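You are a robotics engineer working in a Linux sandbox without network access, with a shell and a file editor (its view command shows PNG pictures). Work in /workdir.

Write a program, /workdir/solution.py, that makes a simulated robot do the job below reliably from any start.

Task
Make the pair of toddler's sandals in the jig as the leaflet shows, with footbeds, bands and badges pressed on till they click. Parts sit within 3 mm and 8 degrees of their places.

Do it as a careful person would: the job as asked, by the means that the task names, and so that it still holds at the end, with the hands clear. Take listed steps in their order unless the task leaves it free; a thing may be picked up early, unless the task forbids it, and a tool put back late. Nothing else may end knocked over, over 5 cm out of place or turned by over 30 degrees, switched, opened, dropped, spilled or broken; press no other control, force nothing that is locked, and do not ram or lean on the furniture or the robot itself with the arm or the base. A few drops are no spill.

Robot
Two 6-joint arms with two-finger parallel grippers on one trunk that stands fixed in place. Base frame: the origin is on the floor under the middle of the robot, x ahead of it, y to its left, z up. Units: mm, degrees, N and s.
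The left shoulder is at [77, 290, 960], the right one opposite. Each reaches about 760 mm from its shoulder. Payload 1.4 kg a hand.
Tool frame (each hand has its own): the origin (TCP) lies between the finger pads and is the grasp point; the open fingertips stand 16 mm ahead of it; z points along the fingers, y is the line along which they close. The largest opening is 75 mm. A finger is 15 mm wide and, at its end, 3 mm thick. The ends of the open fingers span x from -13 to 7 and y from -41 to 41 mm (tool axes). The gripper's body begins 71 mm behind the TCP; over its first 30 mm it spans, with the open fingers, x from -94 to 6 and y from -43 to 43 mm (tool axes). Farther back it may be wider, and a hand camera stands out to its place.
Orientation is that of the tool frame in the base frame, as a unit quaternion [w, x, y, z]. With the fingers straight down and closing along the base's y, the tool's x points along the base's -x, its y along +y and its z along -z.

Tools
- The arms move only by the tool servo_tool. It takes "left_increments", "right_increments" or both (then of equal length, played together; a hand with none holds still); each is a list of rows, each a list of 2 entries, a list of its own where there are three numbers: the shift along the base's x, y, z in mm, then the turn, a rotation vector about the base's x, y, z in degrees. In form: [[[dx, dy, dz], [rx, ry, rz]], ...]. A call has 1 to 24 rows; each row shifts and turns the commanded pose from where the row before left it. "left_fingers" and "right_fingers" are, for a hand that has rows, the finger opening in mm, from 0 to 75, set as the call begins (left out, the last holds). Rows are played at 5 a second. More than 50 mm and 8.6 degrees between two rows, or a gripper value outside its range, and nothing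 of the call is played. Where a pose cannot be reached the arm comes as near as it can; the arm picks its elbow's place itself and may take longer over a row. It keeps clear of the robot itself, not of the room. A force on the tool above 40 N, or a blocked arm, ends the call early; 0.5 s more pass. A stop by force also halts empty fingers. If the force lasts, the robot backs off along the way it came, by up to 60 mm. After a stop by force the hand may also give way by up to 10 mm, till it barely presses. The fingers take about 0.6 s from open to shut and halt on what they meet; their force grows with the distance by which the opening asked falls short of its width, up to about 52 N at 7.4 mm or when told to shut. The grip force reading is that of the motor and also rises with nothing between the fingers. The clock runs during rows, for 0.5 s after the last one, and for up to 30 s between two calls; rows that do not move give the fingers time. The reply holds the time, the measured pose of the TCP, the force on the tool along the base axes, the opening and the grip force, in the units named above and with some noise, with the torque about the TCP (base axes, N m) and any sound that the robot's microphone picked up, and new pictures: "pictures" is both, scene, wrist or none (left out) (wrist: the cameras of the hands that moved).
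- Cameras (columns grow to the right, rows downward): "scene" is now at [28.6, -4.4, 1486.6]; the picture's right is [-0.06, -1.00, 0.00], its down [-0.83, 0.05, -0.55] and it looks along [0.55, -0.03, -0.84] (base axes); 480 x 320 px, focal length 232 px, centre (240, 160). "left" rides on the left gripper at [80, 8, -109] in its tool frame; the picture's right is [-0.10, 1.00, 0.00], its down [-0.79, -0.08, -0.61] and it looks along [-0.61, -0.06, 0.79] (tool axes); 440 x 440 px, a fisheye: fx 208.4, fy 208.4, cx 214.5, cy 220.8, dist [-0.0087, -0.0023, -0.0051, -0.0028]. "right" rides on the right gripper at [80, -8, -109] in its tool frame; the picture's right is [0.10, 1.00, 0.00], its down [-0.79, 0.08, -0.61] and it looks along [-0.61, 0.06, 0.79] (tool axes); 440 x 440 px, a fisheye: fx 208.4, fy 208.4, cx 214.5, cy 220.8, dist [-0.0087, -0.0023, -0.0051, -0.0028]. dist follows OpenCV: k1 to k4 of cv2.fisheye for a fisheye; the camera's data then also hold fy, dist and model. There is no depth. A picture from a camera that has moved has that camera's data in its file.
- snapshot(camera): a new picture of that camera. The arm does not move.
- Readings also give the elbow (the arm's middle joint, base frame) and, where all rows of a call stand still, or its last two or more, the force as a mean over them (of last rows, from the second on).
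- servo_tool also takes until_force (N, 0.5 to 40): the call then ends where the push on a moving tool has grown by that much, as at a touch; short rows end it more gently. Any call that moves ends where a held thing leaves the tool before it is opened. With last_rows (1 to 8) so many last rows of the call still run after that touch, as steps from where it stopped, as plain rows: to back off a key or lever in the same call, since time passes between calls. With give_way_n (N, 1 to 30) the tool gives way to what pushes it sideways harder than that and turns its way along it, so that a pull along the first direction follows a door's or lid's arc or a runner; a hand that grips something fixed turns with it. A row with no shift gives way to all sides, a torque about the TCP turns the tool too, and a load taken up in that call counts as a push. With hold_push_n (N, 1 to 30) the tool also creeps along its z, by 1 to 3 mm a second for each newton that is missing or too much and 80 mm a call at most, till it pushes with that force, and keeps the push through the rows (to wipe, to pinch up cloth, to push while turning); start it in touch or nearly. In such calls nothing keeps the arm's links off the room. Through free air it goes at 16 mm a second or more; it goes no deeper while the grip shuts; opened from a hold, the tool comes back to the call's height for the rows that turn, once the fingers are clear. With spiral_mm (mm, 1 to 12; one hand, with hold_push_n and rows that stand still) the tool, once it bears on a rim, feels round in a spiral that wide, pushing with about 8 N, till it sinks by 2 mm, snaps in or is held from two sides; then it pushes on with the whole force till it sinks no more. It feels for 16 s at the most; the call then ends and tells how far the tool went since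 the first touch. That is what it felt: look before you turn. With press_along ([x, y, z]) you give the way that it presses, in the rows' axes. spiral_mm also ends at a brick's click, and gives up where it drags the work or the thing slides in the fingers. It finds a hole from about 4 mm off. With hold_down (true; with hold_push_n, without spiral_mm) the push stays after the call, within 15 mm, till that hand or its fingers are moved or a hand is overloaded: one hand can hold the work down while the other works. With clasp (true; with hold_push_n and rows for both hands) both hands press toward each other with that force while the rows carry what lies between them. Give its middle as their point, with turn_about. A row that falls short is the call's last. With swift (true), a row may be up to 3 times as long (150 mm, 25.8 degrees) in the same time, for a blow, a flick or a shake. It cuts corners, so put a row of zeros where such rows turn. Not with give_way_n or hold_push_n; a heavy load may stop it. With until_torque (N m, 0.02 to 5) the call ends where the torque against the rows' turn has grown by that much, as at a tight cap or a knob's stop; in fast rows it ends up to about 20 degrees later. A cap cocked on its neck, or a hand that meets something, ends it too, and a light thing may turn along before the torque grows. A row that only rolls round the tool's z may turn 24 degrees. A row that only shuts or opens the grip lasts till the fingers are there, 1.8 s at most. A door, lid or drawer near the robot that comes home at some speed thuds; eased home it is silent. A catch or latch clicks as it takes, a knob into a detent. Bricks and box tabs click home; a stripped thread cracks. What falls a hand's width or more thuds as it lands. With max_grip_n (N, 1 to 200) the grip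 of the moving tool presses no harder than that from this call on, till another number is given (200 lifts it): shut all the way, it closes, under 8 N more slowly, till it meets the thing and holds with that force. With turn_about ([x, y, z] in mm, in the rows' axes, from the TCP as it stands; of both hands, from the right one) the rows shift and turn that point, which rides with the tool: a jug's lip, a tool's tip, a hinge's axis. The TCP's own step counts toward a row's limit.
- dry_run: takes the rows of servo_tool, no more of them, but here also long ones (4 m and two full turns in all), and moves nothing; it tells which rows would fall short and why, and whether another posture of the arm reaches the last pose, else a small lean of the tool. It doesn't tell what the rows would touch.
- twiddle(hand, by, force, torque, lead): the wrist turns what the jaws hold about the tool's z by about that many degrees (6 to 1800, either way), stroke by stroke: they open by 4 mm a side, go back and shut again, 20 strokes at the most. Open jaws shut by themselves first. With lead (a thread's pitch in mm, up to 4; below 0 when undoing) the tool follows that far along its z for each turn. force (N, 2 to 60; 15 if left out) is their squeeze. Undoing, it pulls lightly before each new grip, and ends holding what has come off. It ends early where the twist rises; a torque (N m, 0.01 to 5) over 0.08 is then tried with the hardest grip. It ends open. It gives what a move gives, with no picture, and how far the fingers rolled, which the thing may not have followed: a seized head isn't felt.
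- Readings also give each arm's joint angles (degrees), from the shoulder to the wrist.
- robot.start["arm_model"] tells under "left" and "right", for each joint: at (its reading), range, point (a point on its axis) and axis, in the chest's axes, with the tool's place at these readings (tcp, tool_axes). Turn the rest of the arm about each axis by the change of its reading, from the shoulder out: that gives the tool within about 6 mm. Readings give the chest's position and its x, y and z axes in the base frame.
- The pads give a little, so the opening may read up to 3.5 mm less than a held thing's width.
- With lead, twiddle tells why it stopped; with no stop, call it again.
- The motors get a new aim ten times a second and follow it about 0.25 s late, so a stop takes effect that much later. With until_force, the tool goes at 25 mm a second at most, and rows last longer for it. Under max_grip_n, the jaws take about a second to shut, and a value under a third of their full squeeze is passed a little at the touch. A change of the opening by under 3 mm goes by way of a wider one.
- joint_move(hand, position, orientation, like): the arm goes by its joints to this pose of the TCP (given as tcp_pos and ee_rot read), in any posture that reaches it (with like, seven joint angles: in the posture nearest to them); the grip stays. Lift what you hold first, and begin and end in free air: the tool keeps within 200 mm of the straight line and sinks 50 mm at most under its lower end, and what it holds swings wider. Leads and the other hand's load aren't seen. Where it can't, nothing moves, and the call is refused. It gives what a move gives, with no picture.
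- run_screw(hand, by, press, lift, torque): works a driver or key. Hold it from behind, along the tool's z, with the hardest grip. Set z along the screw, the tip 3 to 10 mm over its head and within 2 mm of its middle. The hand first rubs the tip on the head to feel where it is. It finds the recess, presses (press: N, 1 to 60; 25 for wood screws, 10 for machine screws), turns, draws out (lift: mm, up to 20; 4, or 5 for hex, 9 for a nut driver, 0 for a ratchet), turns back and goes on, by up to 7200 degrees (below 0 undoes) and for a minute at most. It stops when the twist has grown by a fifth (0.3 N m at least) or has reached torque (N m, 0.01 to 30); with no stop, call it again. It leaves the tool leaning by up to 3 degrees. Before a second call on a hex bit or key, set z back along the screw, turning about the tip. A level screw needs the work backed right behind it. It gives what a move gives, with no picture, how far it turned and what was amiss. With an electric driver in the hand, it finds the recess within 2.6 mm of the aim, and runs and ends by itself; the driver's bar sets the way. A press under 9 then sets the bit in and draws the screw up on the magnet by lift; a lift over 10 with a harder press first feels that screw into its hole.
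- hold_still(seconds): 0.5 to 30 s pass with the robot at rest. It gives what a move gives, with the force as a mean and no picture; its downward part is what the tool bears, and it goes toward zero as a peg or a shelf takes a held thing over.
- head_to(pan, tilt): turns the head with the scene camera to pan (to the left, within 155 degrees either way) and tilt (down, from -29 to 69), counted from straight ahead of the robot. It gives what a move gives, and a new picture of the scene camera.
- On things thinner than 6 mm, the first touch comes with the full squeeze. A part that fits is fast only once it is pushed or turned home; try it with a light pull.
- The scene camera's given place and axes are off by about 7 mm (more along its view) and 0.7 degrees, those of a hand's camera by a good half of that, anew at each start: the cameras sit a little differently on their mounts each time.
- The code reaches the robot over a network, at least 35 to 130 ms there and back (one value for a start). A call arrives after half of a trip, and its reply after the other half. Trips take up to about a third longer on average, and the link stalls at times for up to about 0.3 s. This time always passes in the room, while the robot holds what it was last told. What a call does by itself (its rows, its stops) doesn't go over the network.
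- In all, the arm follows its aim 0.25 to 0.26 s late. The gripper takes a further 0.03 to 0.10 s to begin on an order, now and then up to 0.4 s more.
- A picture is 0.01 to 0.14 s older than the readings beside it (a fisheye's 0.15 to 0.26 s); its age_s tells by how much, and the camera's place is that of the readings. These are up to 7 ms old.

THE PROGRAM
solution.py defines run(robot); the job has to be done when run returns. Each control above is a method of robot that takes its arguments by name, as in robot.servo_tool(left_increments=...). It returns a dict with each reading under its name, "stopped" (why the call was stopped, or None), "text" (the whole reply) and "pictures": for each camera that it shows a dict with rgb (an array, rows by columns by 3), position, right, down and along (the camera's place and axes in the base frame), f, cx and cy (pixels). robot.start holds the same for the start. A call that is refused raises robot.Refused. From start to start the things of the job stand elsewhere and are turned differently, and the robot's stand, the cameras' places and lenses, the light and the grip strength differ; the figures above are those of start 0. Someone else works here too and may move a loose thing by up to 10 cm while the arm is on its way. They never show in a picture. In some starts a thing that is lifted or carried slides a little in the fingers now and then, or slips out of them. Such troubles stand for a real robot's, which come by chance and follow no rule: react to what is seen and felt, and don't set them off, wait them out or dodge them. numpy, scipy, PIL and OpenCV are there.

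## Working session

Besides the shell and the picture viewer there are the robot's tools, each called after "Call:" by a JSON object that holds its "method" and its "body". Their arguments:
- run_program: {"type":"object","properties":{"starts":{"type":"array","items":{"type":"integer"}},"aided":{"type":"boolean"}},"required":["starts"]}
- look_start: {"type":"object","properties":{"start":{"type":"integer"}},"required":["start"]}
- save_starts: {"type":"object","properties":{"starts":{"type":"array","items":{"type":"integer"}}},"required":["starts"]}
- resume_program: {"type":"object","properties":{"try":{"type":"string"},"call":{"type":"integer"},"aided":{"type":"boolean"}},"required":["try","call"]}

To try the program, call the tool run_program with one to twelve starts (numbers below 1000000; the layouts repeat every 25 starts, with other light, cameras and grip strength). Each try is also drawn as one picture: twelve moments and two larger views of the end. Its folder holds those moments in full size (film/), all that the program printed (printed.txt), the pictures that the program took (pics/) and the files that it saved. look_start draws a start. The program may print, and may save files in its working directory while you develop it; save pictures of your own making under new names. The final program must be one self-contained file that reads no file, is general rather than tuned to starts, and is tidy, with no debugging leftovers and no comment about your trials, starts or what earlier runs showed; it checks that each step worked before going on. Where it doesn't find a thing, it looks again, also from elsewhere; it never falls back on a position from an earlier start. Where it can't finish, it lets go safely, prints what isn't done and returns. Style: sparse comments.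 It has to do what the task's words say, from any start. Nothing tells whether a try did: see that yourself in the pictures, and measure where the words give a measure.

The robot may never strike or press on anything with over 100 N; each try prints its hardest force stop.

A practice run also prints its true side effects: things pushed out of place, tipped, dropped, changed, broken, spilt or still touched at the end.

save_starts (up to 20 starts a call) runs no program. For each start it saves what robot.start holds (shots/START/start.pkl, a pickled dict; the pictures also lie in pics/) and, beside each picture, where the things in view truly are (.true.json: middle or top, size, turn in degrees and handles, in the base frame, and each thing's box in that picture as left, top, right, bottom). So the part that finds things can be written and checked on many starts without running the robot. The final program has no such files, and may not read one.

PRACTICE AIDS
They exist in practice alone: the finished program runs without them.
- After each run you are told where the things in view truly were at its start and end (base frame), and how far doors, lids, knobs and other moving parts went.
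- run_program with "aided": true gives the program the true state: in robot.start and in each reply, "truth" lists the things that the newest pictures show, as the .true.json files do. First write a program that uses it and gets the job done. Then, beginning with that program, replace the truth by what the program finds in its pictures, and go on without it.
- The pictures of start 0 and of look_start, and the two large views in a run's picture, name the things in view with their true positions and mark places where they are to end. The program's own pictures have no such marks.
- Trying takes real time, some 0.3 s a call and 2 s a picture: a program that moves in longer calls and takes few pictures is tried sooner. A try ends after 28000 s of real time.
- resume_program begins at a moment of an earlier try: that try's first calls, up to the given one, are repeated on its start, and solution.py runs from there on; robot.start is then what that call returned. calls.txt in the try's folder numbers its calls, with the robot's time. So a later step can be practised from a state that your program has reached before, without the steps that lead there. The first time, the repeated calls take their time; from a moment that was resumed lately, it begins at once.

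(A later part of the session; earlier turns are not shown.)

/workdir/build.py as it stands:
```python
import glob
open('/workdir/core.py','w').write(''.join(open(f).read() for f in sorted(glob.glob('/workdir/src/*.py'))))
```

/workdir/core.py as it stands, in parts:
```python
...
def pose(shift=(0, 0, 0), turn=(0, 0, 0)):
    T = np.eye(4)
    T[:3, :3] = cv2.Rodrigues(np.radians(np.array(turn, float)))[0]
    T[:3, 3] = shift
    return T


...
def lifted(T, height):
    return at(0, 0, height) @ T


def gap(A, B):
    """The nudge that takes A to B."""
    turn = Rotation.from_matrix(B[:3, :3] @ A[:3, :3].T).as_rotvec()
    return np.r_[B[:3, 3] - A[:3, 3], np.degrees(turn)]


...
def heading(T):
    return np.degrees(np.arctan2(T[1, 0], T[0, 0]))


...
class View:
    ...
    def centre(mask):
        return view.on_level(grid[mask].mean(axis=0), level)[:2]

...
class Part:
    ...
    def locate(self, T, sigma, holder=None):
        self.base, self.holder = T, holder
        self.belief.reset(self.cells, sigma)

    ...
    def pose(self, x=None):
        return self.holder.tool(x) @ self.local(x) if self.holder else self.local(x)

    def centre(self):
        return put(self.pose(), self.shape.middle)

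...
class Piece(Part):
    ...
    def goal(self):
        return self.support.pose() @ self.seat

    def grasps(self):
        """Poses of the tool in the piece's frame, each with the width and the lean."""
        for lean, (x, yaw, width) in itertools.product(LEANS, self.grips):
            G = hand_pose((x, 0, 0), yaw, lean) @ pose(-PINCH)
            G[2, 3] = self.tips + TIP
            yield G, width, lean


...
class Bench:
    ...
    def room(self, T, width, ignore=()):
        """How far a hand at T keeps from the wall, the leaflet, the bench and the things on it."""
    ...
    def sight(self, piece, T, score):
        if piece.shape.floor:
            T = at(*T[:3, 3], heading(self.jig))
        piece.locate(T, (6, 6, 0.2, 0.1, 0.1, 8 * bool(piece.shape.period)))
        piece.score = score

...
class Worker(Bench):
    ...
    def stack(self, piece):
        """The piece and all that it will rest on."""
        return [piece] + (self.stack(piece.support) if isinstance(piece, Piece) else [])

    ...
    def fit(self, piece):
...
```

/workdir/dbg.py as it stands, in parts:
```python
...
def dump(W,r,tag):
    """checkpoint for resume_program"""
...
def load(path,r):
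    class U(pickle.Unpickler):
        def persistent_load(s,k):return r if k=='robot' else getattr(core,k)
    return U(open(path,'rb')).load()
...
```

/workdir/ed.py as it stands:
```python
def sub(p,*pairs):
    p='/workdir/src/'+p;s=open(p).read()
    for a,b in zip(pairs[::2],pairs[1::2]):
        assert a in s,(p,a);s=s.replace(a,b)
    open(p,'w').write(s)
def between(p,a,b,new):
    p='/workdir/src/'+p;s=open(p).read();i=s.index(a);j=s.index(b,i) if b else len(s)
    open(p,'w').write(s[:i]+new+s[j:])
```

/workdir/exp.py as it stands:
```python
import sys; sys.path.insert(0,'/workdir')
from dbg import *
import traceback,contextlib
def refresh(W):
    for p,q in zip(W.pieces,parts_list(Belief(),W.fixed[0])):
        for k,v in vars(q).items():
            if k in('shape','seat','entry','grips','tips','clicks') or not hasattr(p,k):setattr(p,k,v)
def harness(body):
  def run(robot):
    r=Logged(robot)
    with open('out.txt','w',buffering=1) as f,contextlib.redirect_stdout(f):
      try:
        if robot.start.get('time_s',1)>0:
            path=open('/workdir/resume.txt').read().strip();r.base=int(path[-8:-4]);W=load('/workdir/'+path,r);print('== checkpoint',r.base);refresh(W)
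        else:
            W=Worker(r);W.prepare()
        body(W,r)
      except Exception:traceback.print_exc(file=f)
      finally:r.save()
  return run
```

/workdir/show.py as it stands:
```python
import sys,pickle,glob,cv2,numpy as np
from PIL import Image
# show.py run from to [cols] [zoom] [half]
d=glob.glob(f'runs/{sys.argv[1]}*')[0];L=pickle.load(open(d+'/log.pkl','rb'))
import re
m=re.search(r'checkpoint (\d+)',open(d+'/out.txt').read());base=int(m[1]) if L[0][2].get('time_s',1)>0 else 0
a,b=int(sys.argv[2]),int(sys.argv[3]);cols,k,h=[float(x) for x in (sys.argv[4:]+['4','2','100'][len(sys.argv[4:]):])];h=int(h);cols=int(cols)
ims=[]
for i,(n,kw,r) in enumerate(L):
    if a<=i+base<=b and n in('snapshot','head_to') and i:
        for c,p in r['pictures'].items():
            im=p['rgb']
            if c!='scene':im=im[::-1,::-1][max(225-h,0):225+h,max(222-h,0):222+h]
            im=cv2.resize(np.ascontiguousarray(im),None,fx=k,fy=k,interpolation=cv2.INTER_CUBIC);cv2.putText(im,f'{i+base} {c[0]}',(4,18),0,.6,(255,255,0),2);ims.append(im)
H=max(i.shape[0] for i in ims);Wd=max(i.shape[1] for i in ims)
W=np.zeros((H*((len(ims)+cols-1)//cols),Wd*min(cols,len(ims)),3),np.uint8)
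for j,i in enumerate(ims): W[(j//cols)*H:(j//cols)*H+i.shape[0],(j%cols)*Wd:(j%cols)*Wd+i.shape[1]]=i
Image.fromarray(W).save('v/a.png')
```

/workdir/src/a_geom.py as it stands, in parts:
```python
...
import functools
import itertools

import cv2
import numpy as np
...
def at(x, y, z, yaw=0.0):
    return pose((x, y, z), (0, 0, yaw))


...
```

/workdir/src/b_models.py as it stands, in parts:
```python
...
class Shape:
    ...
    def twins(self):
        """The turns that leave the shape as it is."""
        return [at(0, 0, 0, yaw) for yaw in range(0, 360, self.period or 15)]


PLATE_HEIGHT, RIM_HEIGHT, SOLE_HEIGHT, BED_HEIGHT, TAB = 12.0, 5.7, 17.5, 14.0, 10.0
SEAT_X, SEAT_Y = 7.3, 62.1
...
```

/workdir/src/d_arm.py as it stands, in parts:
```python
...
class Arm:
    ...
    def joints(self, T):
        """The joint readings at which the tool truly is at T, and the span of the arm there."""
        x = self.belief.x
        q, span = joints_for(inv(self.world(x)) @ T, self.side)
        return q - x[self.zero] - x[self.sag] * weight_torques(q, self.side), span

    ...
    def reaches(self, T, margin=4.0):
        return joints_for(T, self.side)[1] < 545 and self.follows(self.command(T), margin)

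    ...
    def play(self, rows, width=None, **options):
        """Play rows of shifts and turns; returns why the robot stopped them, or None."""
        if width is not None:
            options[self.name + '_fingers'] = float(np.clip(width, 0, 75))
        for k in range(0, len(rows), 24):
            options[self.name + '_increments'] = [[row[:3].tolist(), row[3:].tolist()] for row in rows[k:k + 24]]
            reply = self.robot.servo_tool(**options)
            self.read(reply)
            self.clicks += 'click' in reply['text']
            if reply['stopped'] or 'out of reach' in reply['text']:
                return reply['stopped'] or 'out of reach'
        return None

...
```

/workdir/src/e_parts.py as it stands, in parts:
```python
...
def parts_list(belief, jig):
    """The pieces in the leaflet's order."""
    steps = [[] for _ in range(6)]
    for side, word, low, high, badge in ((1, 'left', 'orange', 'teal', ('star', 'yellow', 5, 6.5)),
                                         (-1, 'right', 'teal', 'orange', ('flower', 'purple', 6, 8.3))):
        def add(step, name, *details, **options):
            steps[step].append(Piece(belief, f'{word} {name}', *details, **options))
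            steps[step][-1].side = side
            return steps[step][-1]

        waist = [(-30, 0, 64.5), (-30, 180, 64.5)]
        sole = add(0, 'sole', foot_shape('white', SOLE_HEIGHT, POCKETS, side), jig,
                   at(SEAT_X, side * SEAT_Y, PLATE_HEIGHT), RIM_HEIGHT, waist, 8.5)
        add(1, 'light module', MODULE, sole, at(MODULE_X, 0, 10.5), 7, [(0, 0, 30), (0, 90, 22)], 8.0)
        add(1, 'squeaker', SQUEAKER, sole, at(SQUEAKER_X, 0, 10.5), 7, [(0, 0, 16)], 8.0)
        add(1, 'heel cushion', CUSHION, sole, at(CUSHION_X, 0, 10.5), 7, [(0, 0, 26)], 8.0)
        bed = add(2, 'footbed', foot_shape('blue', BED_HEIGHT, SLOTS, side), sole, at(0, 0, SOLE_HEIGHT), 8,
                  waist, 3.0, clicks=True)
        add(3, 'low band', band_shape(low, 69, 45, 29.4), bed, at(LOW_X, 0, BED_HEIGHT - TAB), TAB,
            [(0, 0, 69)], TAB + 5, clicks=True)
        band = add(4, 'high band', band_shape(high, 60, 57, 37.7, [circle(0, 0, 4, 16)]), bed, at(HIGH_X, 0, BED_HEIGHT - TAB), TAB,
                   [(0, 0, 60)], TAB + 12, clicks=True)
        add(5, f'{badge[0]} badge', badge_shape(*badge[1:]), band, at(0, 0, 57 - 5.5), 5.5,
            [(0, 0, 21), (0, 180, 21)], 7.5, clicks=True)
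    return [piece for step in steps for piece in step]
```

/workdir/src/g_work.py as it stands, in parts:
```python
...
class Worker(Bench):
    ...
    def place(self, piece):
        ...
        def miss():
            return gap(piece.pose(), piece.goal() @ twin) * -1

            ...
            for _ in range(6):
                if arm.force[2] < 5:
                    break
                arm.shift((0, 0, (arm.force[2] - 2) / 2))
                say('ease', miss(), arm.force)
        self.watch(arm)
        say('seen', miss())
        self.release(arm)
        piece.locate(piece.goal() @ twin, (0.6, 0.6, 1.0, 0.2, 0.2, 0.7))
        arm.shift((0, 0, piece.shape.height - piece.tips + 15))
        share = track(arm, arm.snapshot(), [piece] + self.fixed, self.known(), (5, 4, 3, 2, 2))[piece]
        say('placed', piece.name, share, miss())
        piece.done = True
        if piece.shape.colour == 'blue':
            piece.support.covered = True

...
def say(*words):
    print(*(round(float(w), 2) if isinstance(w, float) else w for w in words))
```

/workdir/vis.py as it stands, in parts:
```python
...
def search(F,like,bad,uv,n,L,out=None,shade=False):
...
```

View /workdir/v/a.png

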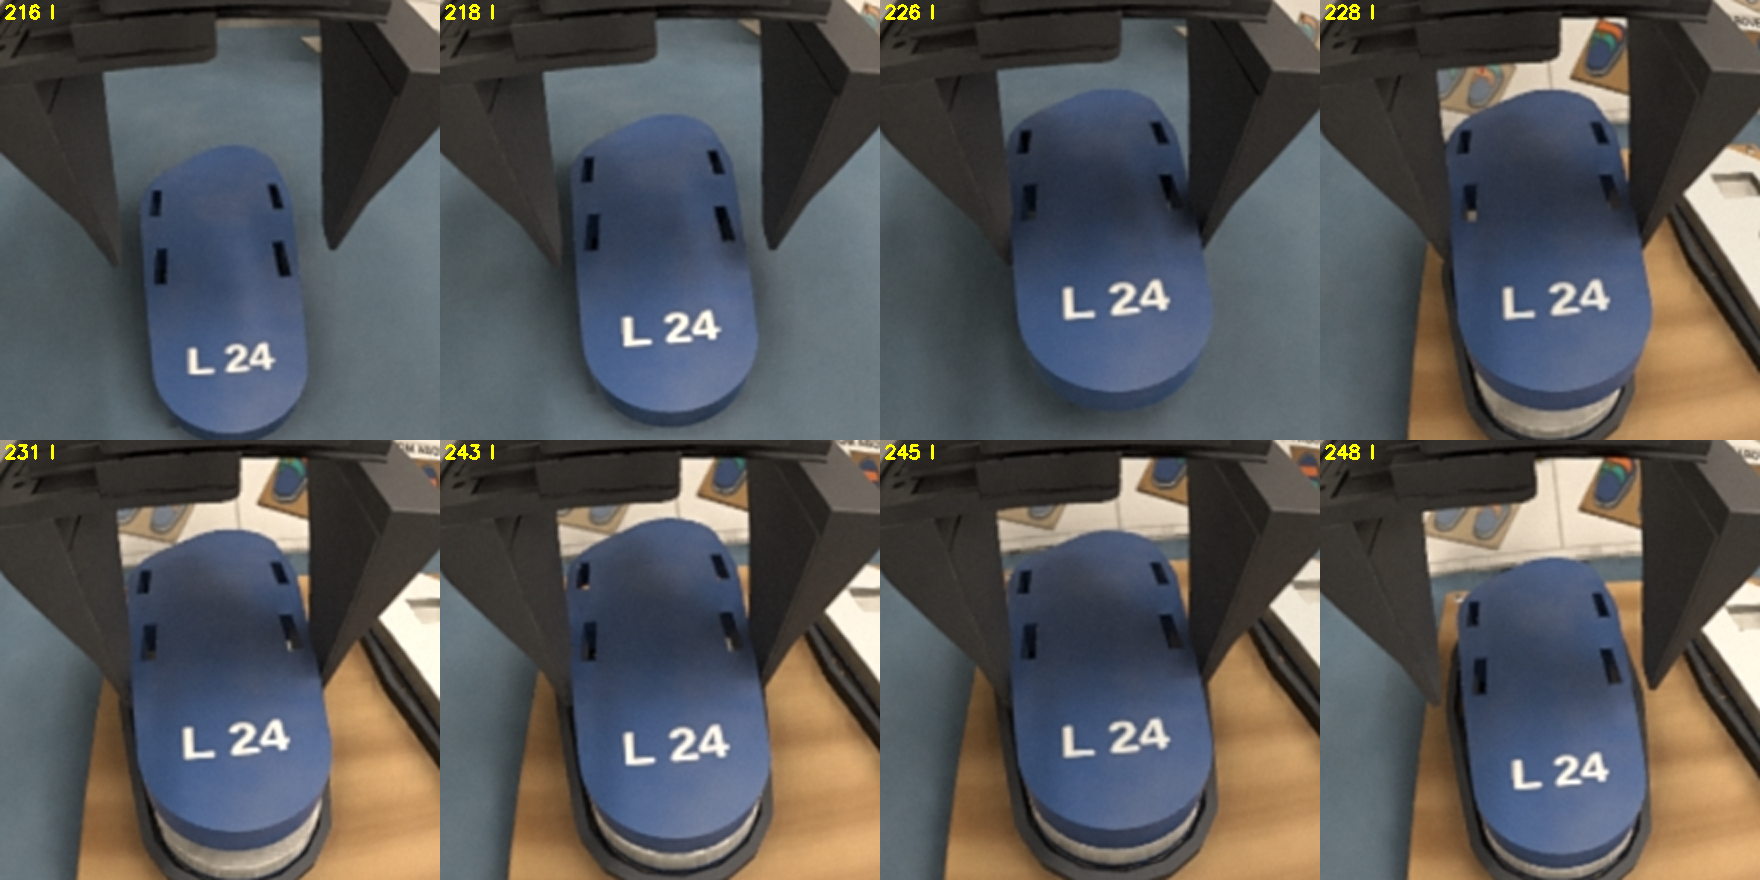

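```bash
cd /workdir && cat > /tmp/t.py <<'EOF'
import sys; sys.path.insert(0,'/workdir')
from exp import *
W=load('/workdir/runs/018_start4/ck_0248.pkl',None);refresh(W)
for p in W.pieces: print(p.name,p.centre(),round(heading(p.pose())),p.done)
p=[p for p in W.pieces if p.name=='left low band'][0]
arm=W.arms[0]
print([a.rest[:3,3] for a in W.arms])
for G,w,lean in p.grasps():
    for tw in p.shape.twins():
        T=p.pose()@tw@G;E=p.goal()@tw@G
        print(lean,arm.reaches(T),arm.reaches(lifted(T,55)),round(W.room(T,75,[p]),1),arm.joints(T)[0],'|',arm.reaches(E),round(W.room(E,75,W.stack(p)),1))
EOF
python3 /tmp/t.py; grep -n "heard" runs/018_start4/printed.txt runs/018_start4/calls.txt | head; python3 - <<'EOF'
import pickle
L=pickle.load(open('/workdir/runs/018_start4/log.pkl','rb'))
r=L[244-214][2];print({k:v for k,v in r.items() if k not in('pictures','truth')})
EOF
```

```text
left sole [499.68 114.47 760.49] 0 True
right sole [500.24 -10.11 760.08] 0 True
left light module [536.48 113.84 770.  ] 0 True
left squeaker [490.61 113.74 769.83] -15 True
left heel cushion [445.24 114.15 770.32] -45 True
right light module [ 349.56 -206.69  747.7 ] 89 False
right squeaker [ 638.35 -338.8   748.  ] 0 False
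right heel cushion [ 598.7  -404.15  748.  ] 0 False
left footbed [499.6  114.18 776.62] 0 True
right footbed [ 516.63 -241.17  747.  ] -2 False
left low band [ 475.89 -397.71  762.5 ] 95 False
right low band [ 342.26 -349.67  762.5 ] 96 False
left high band [310.59 425.72 768.5 ] 133 False
right high band [ 521.91 -408.55  768.5 ] 41 False
left star badge [325.97  21.97 758.5 ] 0 False
right flower badge [323.25  82.34 758.5 ] 0 False
[array([ 270.  ,  462.13, 1020.  ]), array([ 230., -510., 1020.])]
12 False False -13.9 [ 60.59  85.91  12.88  89.4   94.66 153.32] | True 22.5
12 False False -13.6 [ 60.81  85.76  12.85  67.36  84.73 -26.35] | False 22.5
20 False False -13.7 [ 61.33  86.28  12.89  96.59  97.68 154.83] | True 22.5
20 False False -14.0 [ 60.04  85.79  12.84  59.95  81.29 -26.2 ] | False 22.5
4 False False -13.9 [ 59.82  85.85  12.87  82.04  91.38 152.16] | True 22.4
4 False False -13.9 [ 61.53  86.06  12.86  74.46  88.07 -26.09] | False 22.5
28 False False -13.7 [ 62.02  86.92  12.9  103.67 100.4  156.65] | True 22.5
28 False False -14.0 [ 59.24  86.19  12.83  52.12  77.79 -25.6 ] | False 22.5
-5 False False -13.6 [ 58.91  86.2   12.86  73.47  87.44 151.33] | False 22.4
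-5 False False -13.2 [ 62.28  86.73  12.88  82.18  91.64 -25.36] | False 22.5
34 False False -13.7 [ 62.49  87.57  12.91 108.92 102.24 158.2 ] | True 22.5
34 False False -13.9 [ 58.63  86.76  12.82  45.92  75.17 -24.83] | False 19.9
40 False False -13.9 [ 62.94  88.34  12.92 114.14 103.9  159.89] | True 22.5
40 False False -13.7 [ 58.02  87.59  12.81  39.38  72.59 -23.75] | False 8.1
45 False False -13.5 [ 63.28  89.07  12.92 118.48 105.13 161.39] | True 22.5
45 False False -13.6 [ 57.52  88.48  12.81  33.63  70.5  -22.61] | False -0.5
-14 False False -13.2 [ 58.    87.05  12.85  64.49  83.28 151.07] | False 22.5
-14 False False -13.3 [ 62.96  87.7   12.89  89.71  94.97 -24.21] | False 22.5
{'stopped': 'stopped in row 1 (left hand): it sank and bears again, or is held from two sides; the commanded pose is now the measured one', 'text': "time_s: 412.4\nleft_tcp_pos: [464.0, 107.0, 790.7]\nleft_ee_rot: [0.127, 0.021, 0.992, -0.01]\nleft_force: [-2.8, 0.7, 3.3]\nleft_mean force: [-1.61, -0.48, 9.86]\nleft_torque: [0.02, -0.15, -0.03]\nleft_width: 64.8\nleft_gripper_force: 55.6\nleft_joint angles: [25.2, 44.4, 0.0, 86.3, 35.5, 94.8, 22.2]\nleft_elbow: [245.1, 213.0, 1148.8]\nright_tcp_pos: [220.8, -511.8, 1020.8]\nright_ee_rot: [0.061, 0.398, 0.915, -0.031]\nright_force: [0.6, -0.2, -0.3]\nright_mean force: [0.05, -0.03, -0.04]\nright_torque: [0.01, -0.03, 0.02]\nright_width: 75.1\nright_gripper_force: 0.0\nright_joint angles: [-52.1, 1.6, 0.0, 92.8, 77.7, 89.8, -5.1]\nright_elbow: [76.9, -322.1, 1223.7]\nleft joints allow a turn about the tool's z of: [140.0, -90.0]\nthe left tool went since the first touch: [0.2, 0.4, -4.9]\nchest position: [-0.0, 0.1, 959.9]\nchest axes: [[1.0, 0.0, 0.0], [0.0, 1.0, 0.0], [0.0, 0.0, 1.0]]\nhead pan, tilt: [13.4, 58.5]\nheard: snap\nstopped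 in row 1 (left hand): it sank and bears again, or is held from two sides; the commanded pose is now the measured one", 'time_s': 412.4, 'left_tcp_pos': [464.0, 107.0, 790.7], 'left_ee_rot': [0.127, 0.021, 0.992, -0.01], 'left_force': [-2.8, 0.7, 3.3], 'left_mean force': [-1.61, -0.48, 9.86], 'left_torque': [0.02, -0.15, -0.03], 'left_width': 64.8, 'left_gripper_force': 55.6, 'left_joint angles': [25.2, 44.4, 0.0, 86.3, 35.5, 94.8, 22.2], 'left_elbow': [245.1, 213.0, 1148.8], 'right_tcp_pos': [220.8, -511.8, 1020.8], 'right_ee_rot': [0.061, 0.398, 0.915, -0.031], 'right_force': [0.6, -0.2, -0.3], 'right_mean force': [0.05, -0.03, -0.04], 'right_torque': [0.01, -0.03, 0.02], 'right_width': 75.1, 'right_gripper_force': 0.0, 'right_joint angles': [-52.1, 1.6, 0.0, 92.8, 77.7, 89.8, -5.1], 'right_elbow': [76.9, -322.1, 1223.7], "left joints allow a turn about the tool's z of": [140.0, -90.0], 'the left tool went since the first touch': [0.2, 0.4, -4.9], 'chest position': [-0.0, 0.1, 959.9], 'chest axes': [[1.0, 0.0, 0.0], [0.0, 1.0, 0.0], [0.0, 0.0, 1.0]], 'head pan, tilt': [13.4, 58.5], 'heard': 'snap', 'stopped in row 1 (left hand)': 'it sank and bears again, or is held from two sides; the commanded pose is now the measured one'}
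```

```bash
cd /workdir && cat > /tmp/e.py <<'EOF'
import sys; sys.path.insert(0,'/workdir')
from ed import *
sub('e_parts.py','0, 10.5), 7,','0, 11), 7,')
sub('b_models.py','12.0, 5.7, 17.5, 14.0','12.0, 5.7, 18.0, 14.0')
sub('d_arm.py',"self.clicks += 'click' in reply['text']","self.clicks += bool(re.search('snap|click', str(reply.get('heard'))))")
sub('a_geom.py','import itertools\n','import itertools\nimport re\n')
EOF
python3 /tmp/e.py && python3 build.py && cat > solution.py <<'EOF'
import sys; sys.path.insert(0,'/workdir')
from exp import *
@harness
def run(W,r):
    p=[p for p in W.pieces if p.name=='left low band'][0]
    W.sight(p,at(345,291,740,68),1)
    for p in W.pieces:
        if not p.done and p.side>0:dump(W,r,p.name);W.fit(p)
EOF
echo runs/018_start4/ck_0248.pkl > resume.txt
```

```text
(no output)
```

Call:
{"method": "resume_program", "body": {"try": "018_start4", "call": 248, "aided": true}}

```text
start 4: the program ran to its end; ended at 510 s after 54 calls; force stops 0; side effects: none; picture: runs/019_start4/film.png
truly, at the start (base frame, mm): left sandal sole middle [496.0, 248.0, 752.0], turned -89.0 degrees; heel cushion middle [488.0, 502.0, 748.0], turned 16.0 degrees; squeaker middle [438.0, 518.0, 748.0], turned -66.0 degrees; light module middle [604.0, 354.0, 748.0], turned 117.0 degrees; right sandal sole middle [421.0, -128.0, 752.0], turned -95.0 degrees; heel cushion middle [585.0, -405.0, 748.0], turned -98.0 degrees; squeaker middle [624.0, -341.0, 748.0], turned -93.0 degrees; light module middle [339.0, -208.0, 748.0], turned 179.0 degrees; left sandal footbed middle [484.0, 373.0, 747.0], turned -92.0 degrees; orange low sandal band middle [338.0, 287.0, 763.0], turned 158.0 degrees; teal high sandal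 band middle [305.0, 419.0, 769.0], turned -136.0 degrees; yellow star badge middle [315.0, 19.0, 759.0], turned -90.0 degrees; right sandal footbed middle [508.0, -241.0, 747.0], turned -93.0 degrees; teal low sandal band middle [329.0, -349.0, 763.0], turned 6.0 degrees; orange high sandal band middle [509.0, -409.0, 769.0], turned -47.0 degrees; purple flower badge middle [315.0, 80.0, 759.0], turned -90.0 degrees
truly, at the end (base frame, mm): left sandal sole middle [491.0, 113.0, 764.0], turned -90.0 degrees; right sandal sole middle [492.0, -12.0, 764.0], turned -90.0 degrees; heel cushion middle [585.0, -405.0, 748.0], turned -98.0 degrees; squeaker middle [624.0, -341.0, 748.0], turned -93.0 degrees; light module middle [339.0, -208.0, 748.0], turned 179.0 degrees; left sandal footbed middle [491.0, 113.0, 777.0], turned -90.0 degrees; orange low sandal band middle [526.0, 113.0, 796.0], turned 90.0 degrees; teal high sandal band middle [482.0, 113.0, 802.0], turned -90.0 degrees; yellow star badge middle [315.0, 19.0, 759.0], turned -90.0 degrees; right sandal footbed middle [508.0, -241.0, 747.0], turned -93.0 degrees; teal low sandal band middle [329.0, -349.0, 763.0], turned 6.0 degrees; orange high sandal band middle [509.0, -409.0, 769.0], turned -47.0 degrees; purple flower badge middle [315.0, 80.0, 759.0], turned -90.0 degrees; leaflet middle [753.0, 25.0, 873.0], turned -85.0 degrees; sealer handle middle [330.0, -500.0, 751.0], turned -90.0 degrees; timer module middle [327.0, -600.0, 757.0], turned -90.0 degrees
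```

```bash
cd /workdir && cat runs/019_start4/out.txt; python3 show.py 019 248 400 5 1.6 110
```

```text
== checkpoint 248
== checkpoint 248 left low band
plan left low band left [  1.87  18.03 135.5   20.09 101.02  66.79]
confirm left low band 0.94 [345.07 290.4  762.45]
confirm left low band 0.9 [345.1  289.78 762.46]
grip 67.5 69 [-0.03 -0.2   0.29 -0.16 -0.32  0.26]
hold left low band 67.5 loose 0.88 [-0.52  0.04 -0.51  0.26  0.05 -0.4 ] tight 0.87 [-0.51  0.02 -0.44  0.19  0.13 -0.3 ]
hold left low band 67.5 loose 0.85 [-0.32 -0.11 -0.64  0.5   0.07 -0.32] tight 0.86 [-0.49 -0.03 -0.46  0.36  0.1  -0.32]
watch {'jig': 0.95, 'rim': 0.48, 'right sole': 1.0, 'left footbed': 0.97} [-0.76 -0.99  0.4   0.11 -0.06 -0.07]
hold left low band 67.5 loose 0.83 [-0.75 -0.15 -0.22  0.39 -0.15 -0.39] tight 0.84 [-0.53 -0.06 -0.43  0.34  0.04 -0.35]
watch {'jig': 1.0, 'rim': 0.34, 'right sole': 1.0, 'left footbed': 0.99} [-0.83 -1.46  0.62  0.11 -0.03 -0.02]
near [-0.14 -0.32 11.43  0.02  0.09 -0.02] [-0.8  0.3 -0.7]
   # 267 heard: snap stopped in row 13 (left hand): the force on the tool changed by as much as was asked; the commanded pose now lies on the row's line, as far along as the tool got
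   felt 807.3 [-3.9  1.8 -0.3]
   # 268 stopped in row 5 (left hand): the force on the tool changed by as much as was asked; the commanded pose now lies on the row's line, as far along as the tool got
   felt 806.5 [-1.2  1.2  0.4]
down True [-0.23 -0.2  -0.77  0.02  0.09 -0.13] [-1.2  1.2  0.4] 1
hold left low band 67.5 loose 0.71 [-0.39 -0.12 -0.51  0.21  0.16 -0.46] tight 0.69 [-0.52 -0.07 -0.44  0.31  0.04 -0.37]
watch {'jig': 0.97, 'rim': 0.27, 'right sole': 0.98, 'left footbed': 0.98} [-0.34 -1.05  0.4   0.13 -0.02  0.06]
seen [ 0.18  0.08 -1.06  0.12  0.09 -0.02]
   # 270 the left tool went since the first touch: [0.0, -0.3, -0.3]
spiral [ 0.08  0.31 -2.91 -0.28 -0.37  0.37] [ 3.3 -0.3 10. ] 1
ease [ 0.32  0.31 -2.1  -0.05 -0.27  0.41] [-4.1  2.1  2.4]
hold left low band 67.5 loose 0.71 [-0.23 -0.12 -0.92  0.02  0.78 -0.45] tight 0.7 [-0.5  -0.07 -0.49  0.27  0.1  -0.41]
watch {'jig': 0.97, 'rim': 0.25, 'right sole': 1.0, 'left footbed': 0.98} [-0.26 -1.06  1.04 -0.02 -0.01 -0.08]
seen [ 0.31  0.15 -1.44 -0.13 -0.21  0.28]
placed left low band 0.92 [ 0.36  0.18 -0.46  0.02 -0.02  0.05]
== checkpoint 275 left high band
plan left high band left [-27.18  16.3  135.85  22.44  78.33 -76.51]
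confirm left high band 0.96 [313.93 422.13 768.42]
confirm left high band 0.96 [314.54 421.54 768.41]
grip 58.6 60 [ 0.33  0.52  0.23  0.21 -0.05  0.11]
hold left high band 58.6 loose 0.9 [ 0.85 -0.28 -2.63 -1.29 -0.24  0.26] tight 0.87 [ 0.23 -0.24 -1.68 -0.82 -0.1   0.41]
hold left high band 58.6 loose 0.92 [ 0.51 -0.32 -2.27 -1.18 -0.32  0.24] tight 0.91 [ 0.36 -0.27 -1.9  -1.03 -0.16  0.3 ]
watch {'jig': 0.99, 'rim': 0.58, 'right sole': 1.0, 'left footbed': 0.93, 'left low band': 0.8} [-0.11 -1.39  0.81 -0.01  0.   -0.26]
hold left high band 58.6 loose 0.89 [ 0.87 -0.34 -2.49 -1.21 -0.36  0.32] tight 0.89 [ 0.44 -0.29 -2.02 -1.14 -0.25  0.3 ]
watch {'jig': 0.99, 'rim': 0.4, 'right sole': 1.0, 'left footbed': 0.93, 'left low band': None} [-0.01 -0.91  0.46 -0.    0.03 -0.17]
near [ 0.41 -0.09 12.53  0.02  0.01 -0.29] [-1.1  0.6 -1.8]
   # 295 stopped in row 7 (left hand): the force on the tool changed by as much as was asked; the commanded pose now lies on the row's line, as far along as the tool got
   felt 821.7 [-1.1 -0.1  1.8]
   # 296 stopped in row 6 (left hand): the force on the tool changed by as much as was asked; the commanded pose now lies on the row's line, as far along as the tool got
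   felt 821.5 [-1.5  1.   0.7]
down True [-0.65  0.02  8.56 -0.21  0.36 -0.19] [-1.5  1.   0.7] 1
hold left high band 58.6 loose 0.84 [ 0.96 -0.33 -2.35 -1.41 -0.02  0.38] tight 0.83 [ 0.5  -0.29 -2.05 -1.22 -0.24  0.29]
watch {'jig': 0.99, 'rim': 0.49, 'right sole': 0.98, 'left footbed': 0.9, 'left low band': None} [ 0.23 -0.27  0.67  0.02 -0.03 -0.12]
seen [-0.42  0.65  8.87 -0.11  0.29 -0.14]
   # 298 the left tool went since the first touch: [1.4, 0.4, -10.5] heard: snap stopped in row 1 (left hand): it sank and bears again, or is held from two sides; the commanded pose is now the measured one
spiral [ 0.59  0.6  -2.28 -0.25 -0.16  0.09] [-3.1  1.   3.5] 2
hold left high band 58.6 loose 0.71 [ 1.04 -0.25 -2.42 -1.89  0.07  0.37] tight 0.7 [ 0.55 -0.29 -2.11 -1.3  -0.25  0.27]
watch {'jig': 0.98, 'rim': 0.38, 'right sole': 0.99, 'left footbed': 0.94, 'left low band': None} [ 1.02 -0.9   1.09  0.24 -0.03 -0.07]
seen [ 1.39  0.03 -1.73  0.07 -0.15  0.17]
placed left high band 0.97 [ 0.07  0.69 -0.54  0.03 -0.04  0.28]
== checkpoint 302 left star badge
Traceback (most recent call last):
  File "/workdir/exp.py", line 17, in run
    body(W,r)
    ~~~~^^^^^
  File "solution.py", line 8, in run
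    if not p.done and p.side>0:dump(W,r,p.name);W.fit(p)
                                                ~~~~~^^^
  File "/workdir/core.py", line 1285, in fit
    raise Trouble(f'no grasp brings the {piece.name} to its place')
core.Trouble: no grasp brings the left star badge to its place
```

View /workdir/v/a.png

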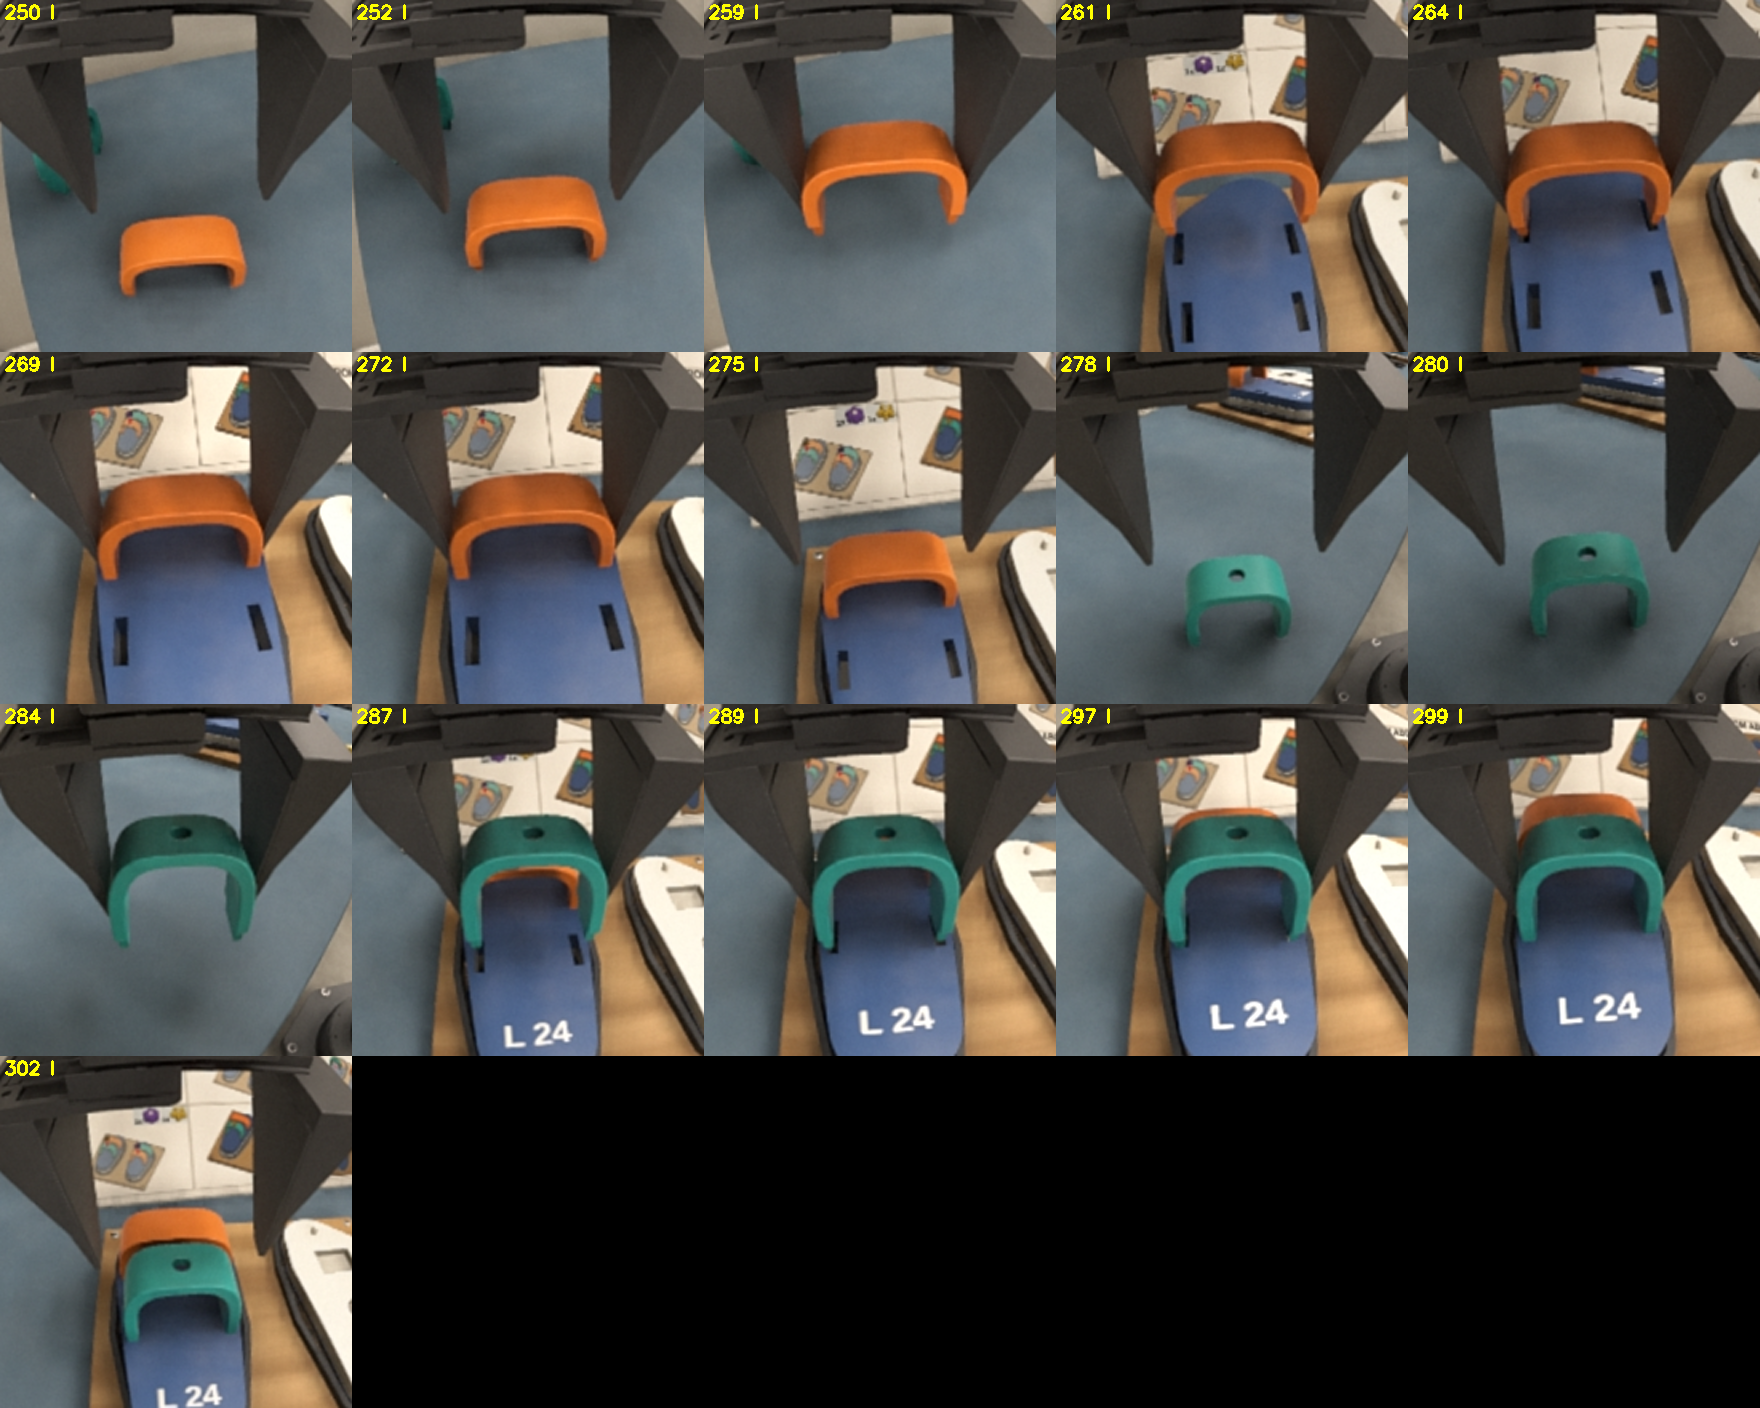

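```bash
cd /workdir && cat > /tmp/e.py <<'EOF'
import sys; sys.path.insert(0,'/workdir')
from ed import *
sub('b_models.py','14.0, 10.0','14.0, 11.0')
sub('e_parts.py','69, 45, 29.4','69, 46, 29.4','60, 57, 37.7','60, 58, 37.7','57 - 5.5','58 - 5.5')
EOF
python3 /tmp/e.py; python3 build.py; cat > /tmp/t.py <<'EOF'
import sys; sys.path.insert(0,'/workdir')
from exp import *
W=load('/workdir/runs/019_start4/ck_0302.pkl',None);refresh(W)
p=[p for p in W.pieces if p.name=='left star badge'][0]
print(p.pose(),p.goal())
for arm in W.arms:
  for G,w,lean in p.grasps():
    for tw in p.shape.twins():
        T=p.pose()@tw@G;E=p.goal()@tw@G
        print(arm.name,lean,arm.reaches(T),arm.reaches(lifted(T,55)),round(W.room(T,39,[p]),1),arm.joints(T)[0],'|',arm.reaches(E),arm.reaches(lifted(E,55)),round(W.room(E,29,W.stack(p)),1),arm.joints(E)[0])
EOF
python3 /tmp/t.py
```

```text
[[  1.     0.     0.   325.97]
 [  0.     1.     0.    22.84]
 [  0.     0.     1.   751.  ]
 [  0.     0.     0.     1.  ]] [[ -1.     0.01  -0.   490.94]
 [ -0.01  -1.     0.   114.82]
 [ -0.     0.     1.   825.61]
 [  0.     0.     0.     1.  ]]
left 12 True True 23.4 [ 48.34  34.12 107.78  27.29  98.54  45.06] | False False 21.7 [  24.81   47.57   65.63   75.21   84.56 -157.98]
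left 12 False False 24.7 [  49.17   36.83  102.98   45.59   80.52 -134.22] | True True 22.8 [24.43 42.16 75.1  49.02 94.65 21.78]
left 20 True True 23.5 [ 51.36  30.57 114.39  19.38 105.12  47.01] | False False 21.1 [  23.5    57.92   47.26   90.85   81.69 -160.15]
left 20 False False 24.8 [  46.33   41.55   95.01   55.15   75.25 -138.26] | True True 22.3 [25.84 35.22 87.48 36.35 98.36 22.34]
left 4 True True 23.3 [ 45.58  38.58 100.47  35.46  92.44  42.83] | False False 21.0 [  26.26   39.77   79.62   61.6    87.84 -156.06]
left 4 False False 24.6 [  52.27   33.16  110.09   36.59   86.42 -130.52] | True True 23.3 [23.16 50.72 60.29 62.61 91.23 20.89]
left 28 False True 23.6 [ 54.62  28.05 120.35  11.6  112.16  48.62] | False False 20.7 [  22.34   76.27   13.23  114.36   79.22 -162.49]
left 28 False False 24.9 [  43.79   47.28   86.08   65.37   70.63 -142.63] | True True 22.1 [ 27.38  29.54  98.39  23.94 102.32  22.48]
left -5 True True 23.4 [42.84 44.6  91.36 45.13 86.17 39.99] | False False 20.3 [  28.05   32.84   92.88   47.21   92.02 -154.26]
left -5 False False 24.5 [  56.01   30.41  117.06   27.01   93.76 -126.78] | True False 21.8 [21.91 64.68 35.59 81.75 87.74 19.56]
left 34 False False 23.6 [ 57.17  26.89 124.37   5.73 117.71  49.56] | False False 20.5 [  21.56   77.76   13.24  118.87   77.63 -164.35]
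left 34 False False 24.9 [  42.08   52.24   78.65   73.53   67.61 -146.1 ] | True True 22.4 [ 28.61  26.06 105.87  14.56 105.43  22.27]
left 40 False False 23.6 [ 59.77  26.42 128.02  -0.29 123.44  50.22] | False False 20.6 [  20.86   79.37   13.24  123.35   76.26 -166.26]
left 40 False False 17.6 [  40.54   57.81   70.44   82.21   64.95 -149.72] | True True 24.2 [ 29.89  23.32 112.83   4.93 108.64  21.73]
left 45 False False 23.7 [ 61.94  26.59 130.78  -5.51 128.33  50.49] | False False 21.0 [  20.33   80.8    13.25  127.05   75.27 -167.89]
left 45 False False 5.8 [  39.38   62.99   62.79   89.93   63.03 -152.85] | True True 24.9 [ 30.99  21.64 118.25  -3.4  111.35  21.  ]
left -14 True True 23.6 [40.47 51.65 81.13 55.5  80.54 36.83] | False False 19.7 [  29.96   27.56  104.41   33.12   96.68 -152.94]
left -14 False False 24.3 [  59.89   29.24  122.94   17.9   101.73 -123.52] | False False 19.9 [20.83 77.87 13.21 99.54 84.62 17.93]
right 12 True True 23.4 [50.92 40.83 96.04 35.01 98.93 52.06] | False False 21.7 [  44.5    76.58   13.54   98.21   81.24 -135.03]
right 12 False False 24.7 [  51.71   43.57   90.95   52.62   80.11 -127.32] | False False 22.8 [44.01 76.2  13.52 80.97 97.93 44.67]
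right 20 True True 23.5 [ 53.77  37.25 102.94  27.15 105.73  53.87] | False False 21.1 [  42.83   77.34   13.54  103.93   76.19 -137.91]
right 20 False False 24.8 [  49.02   48.48   82.28   62.43   74.5  -131.24] | False False 22.3 [ 45.77  75.78  13.52  75.73 103.83  45.34]
right 4 True True 23.3 [48.3  45.37 88.25 43.28 92.57 49.92] | False False 21.0 [  46.28   76.19   13.53   92.6    86.73 -132.62]
right 4 False False 24.6 [  54.62   39.83   98.44   43.61   86.3  -123.81] | False False 23.3 [42.37 76.97 13.53 86.04 92.3  43.53]
right 28 False True 23.6 [ 56.8   34.67 109.03  19.53 112.91  55.33] | False False 20.7 [  41.28   78.44   13.55  109.84   71.63 -141.25]
right 28 False False 24.9 [  46.57   54.62   72.13   73.22   69.5  -135.57] | False False 22.1 [ 47.6   75.76  13.51  70.18 109.95  45.46]
right -5 True True 23.4 [45.65 51.64 78.22 53.29 85.95 47.16] | False False 20.3 [  48.37   76.26   13.53   86.29   93.37 -130.5 ]
right -5 False False 24.5 [  58.08   37.    105.62   34.22   93.87 -120.32] | False False 21.8 [40.69 78.21 13.53 91.71 86.35 41.74]
right 34 False True 23.6 [ 59.14  33.44 113.1   13.85 118.52  56.14] | False False 20.5 [  40.22   79.46   13.55  114.41   68.54 -144.06]
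right 34 False False 24.9 [  44.91   60.17   63.17   82.19   66.18 -139.07] | True False 22.4 [ 49.01  66.87  32.34  56.05 114.65  45.13]
right 40 False False 23.6 [ 61.51  32.82 116.76   8.1  124.28  56.66] | False False 20.6 [  39.24   80.65   13.56  119.13   65.76 -147.11]
right 40 False False 17.6 [  43.4    66.87   52.34   92.27   63.23 -142.8 ] | True True 24.2 [ 50.43  59.23  49.22  42.51 119.41  44.36]
right 45 False False 23.7 [ 63.47  32.8  119.51   3.15 129.17  56.81] | False False 21.0 [  38.49   81.74   13.56  123.17   63.7  -149.83]
right 45 False False 5.8 [  42.26   74.01   40.44  102.27   61.07 -146.06] | True True 24.9 [ 51.6   55.42  58.61  33.21 123.38  43.32]
right -14 True True 23.6 [43.34 59.29 66.31 64.43 79.92 44.03] | False False 19.7 [  50.5    71.9    23.78   74.59  100.42 -129.06]
right -14 False False 24.3 [  61.62   35.67  111.57   25.45  101.99 -117.36] | False False 19.9 [39.2  79.79 13.54 97.44 80.82 39.44]
```

```bash
cd /workdir && cat > /tmp/e.py <<'EOF'
import sys; sys.path.insert(0,'/workdir')
from ed import *
sub('g_work.py','piece.locate(piece.goal() @ twin, (0.6','piece.locate(piece.goal(), (0.6',"say('placed', piece.name, share, miss())","say('placed', piece.name, share, gap(piece.goal(), piece.pose()))")
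EOF
python3 /tmp/e.py; python3 build.py; cat > solution.py <<'EOF'
import sys; sys.path.insert(0,'/workdir')
from exp import *
@harness
def run(W,r):
    p=[p for p in W.pieces if p.name=='left high band'][0]
    p.base=p.base@at(0,0,-1,180)
    p=[p for p in W.pieces if p.name=='left low band'][0]
    p.base=p.base@at(0,0,-1,0)
    for p in W.pieces:
        if not p.done and p.side>0:dump(W,r,p.name);W.fit(p)
    for p in W.pieces:
        if not p.done:dump(W,r,p.name);W.fit(p)
    dump(W,r,'end')
EOF
echo runs/019_start4/ck_0302.pkl > resume.txt
```

```text
(no output)
```

Call:
{"method": "resume_program", "body": {"try": "019_start4", "call": 302, "aided": true}}

```text
start 4: the program ran to its end; ended at 951 s after 282 calls; force stops 0; side effects: none; picture: runs/020_start4/film.png
truly, at the start (base frame, mm): left sandal sole middle [496.0, 248.0, 752.0], turned -89.0 degrees; heel cushion middle [488.0, 502.0, 748.0], turned 16.0 degrees; squeaker middle [438.0, 518.0, 748.0], turned -66.0 degrees; light module middle [604.0, 354.0, 748.0], turned 117.0 degrees; right sandal sole middle [421.0, -128.0, 752.0], turned -95.0 degrees; heel cushion middle [585.0, -405.0, 748.0], turned -98.0 degrees; squeaker middle [624.0, -341.0, 748.0], turned -93.0 degrees; light module middle [339.0, -208.0, 748.0], turned 179.0 degrees; left sandal footbed middle [484.0, 373.0, 747.0], turned -92.0 degrees; orange low sandal band middle [338.0, 287.0, 763.0], turned 158.0 degrees; teal high sandal band middle [305.0, 419.0, 769.0], turned -136.0 degrees; yellow star badge middle [315.0, 19.0, 759.0], turned -90.0 degrees; right sandal footbed middle [508.0, -241.0, 747.0], turned -93.0 degrees; teal low sandal band middle [329.0, -349.0, 763.0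], turned 6.0 degrees; orange high sandal band middle [509.0, -409.0, 769.0], turned -47.0 degrees; purple flower badge middle [315.0, 80.0, 759.0], turned -90.0 degrees
truly, at the end (base frame, mm): left sandal sole middle [492.0, 113.0, 764.0], turned -90.0 degrees; right sandal sole middle [491.0, -12.0, 764.0], turned -90.0 degrees; left sandal footbed middle [492.0, 113.0, 777.0], turned -90.0 degrees; orange low sandal band middle [526.0, 113.0, 796.0], turned 90.0 degrees; teal high sandal band middle [482.0, 113.0, 802.0], turned -90.0 degrees; yellow star badge middle [482.0, 112.0, 832.0], turned -90.0 degrees; right sandal footbed middle [491.0, -12.0, 777.0], turned -89.0 degrees; teal low sandal band middle [526.0, -12.0, 796.0], turned 90.0 degrees; orange high sandal band middle [482.0, -12.0, 802.0], turned -90.0 degrees; purple flower badge middle [482.0, -12.0, 831.0], turned -91.0 degrees; leaflet middle [753.0, 25.0, 873.0], turned -85.0 degrees; sealer handle middle [330.0, -500.0, 751.0], turned -90.0 degrees; timer module middle [327.0, -600.0, 757.0], turned -90.0 degrees; clamp strip middle [490.0, -525.0, 753.0], turned 0.0 degrees; clamp strip middle [490.0, -477.0, 753.0], turned 0.0 degrees; glass cloth cover middle [490.0, -595.0, 749.0], turned 0.0 degrees
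```

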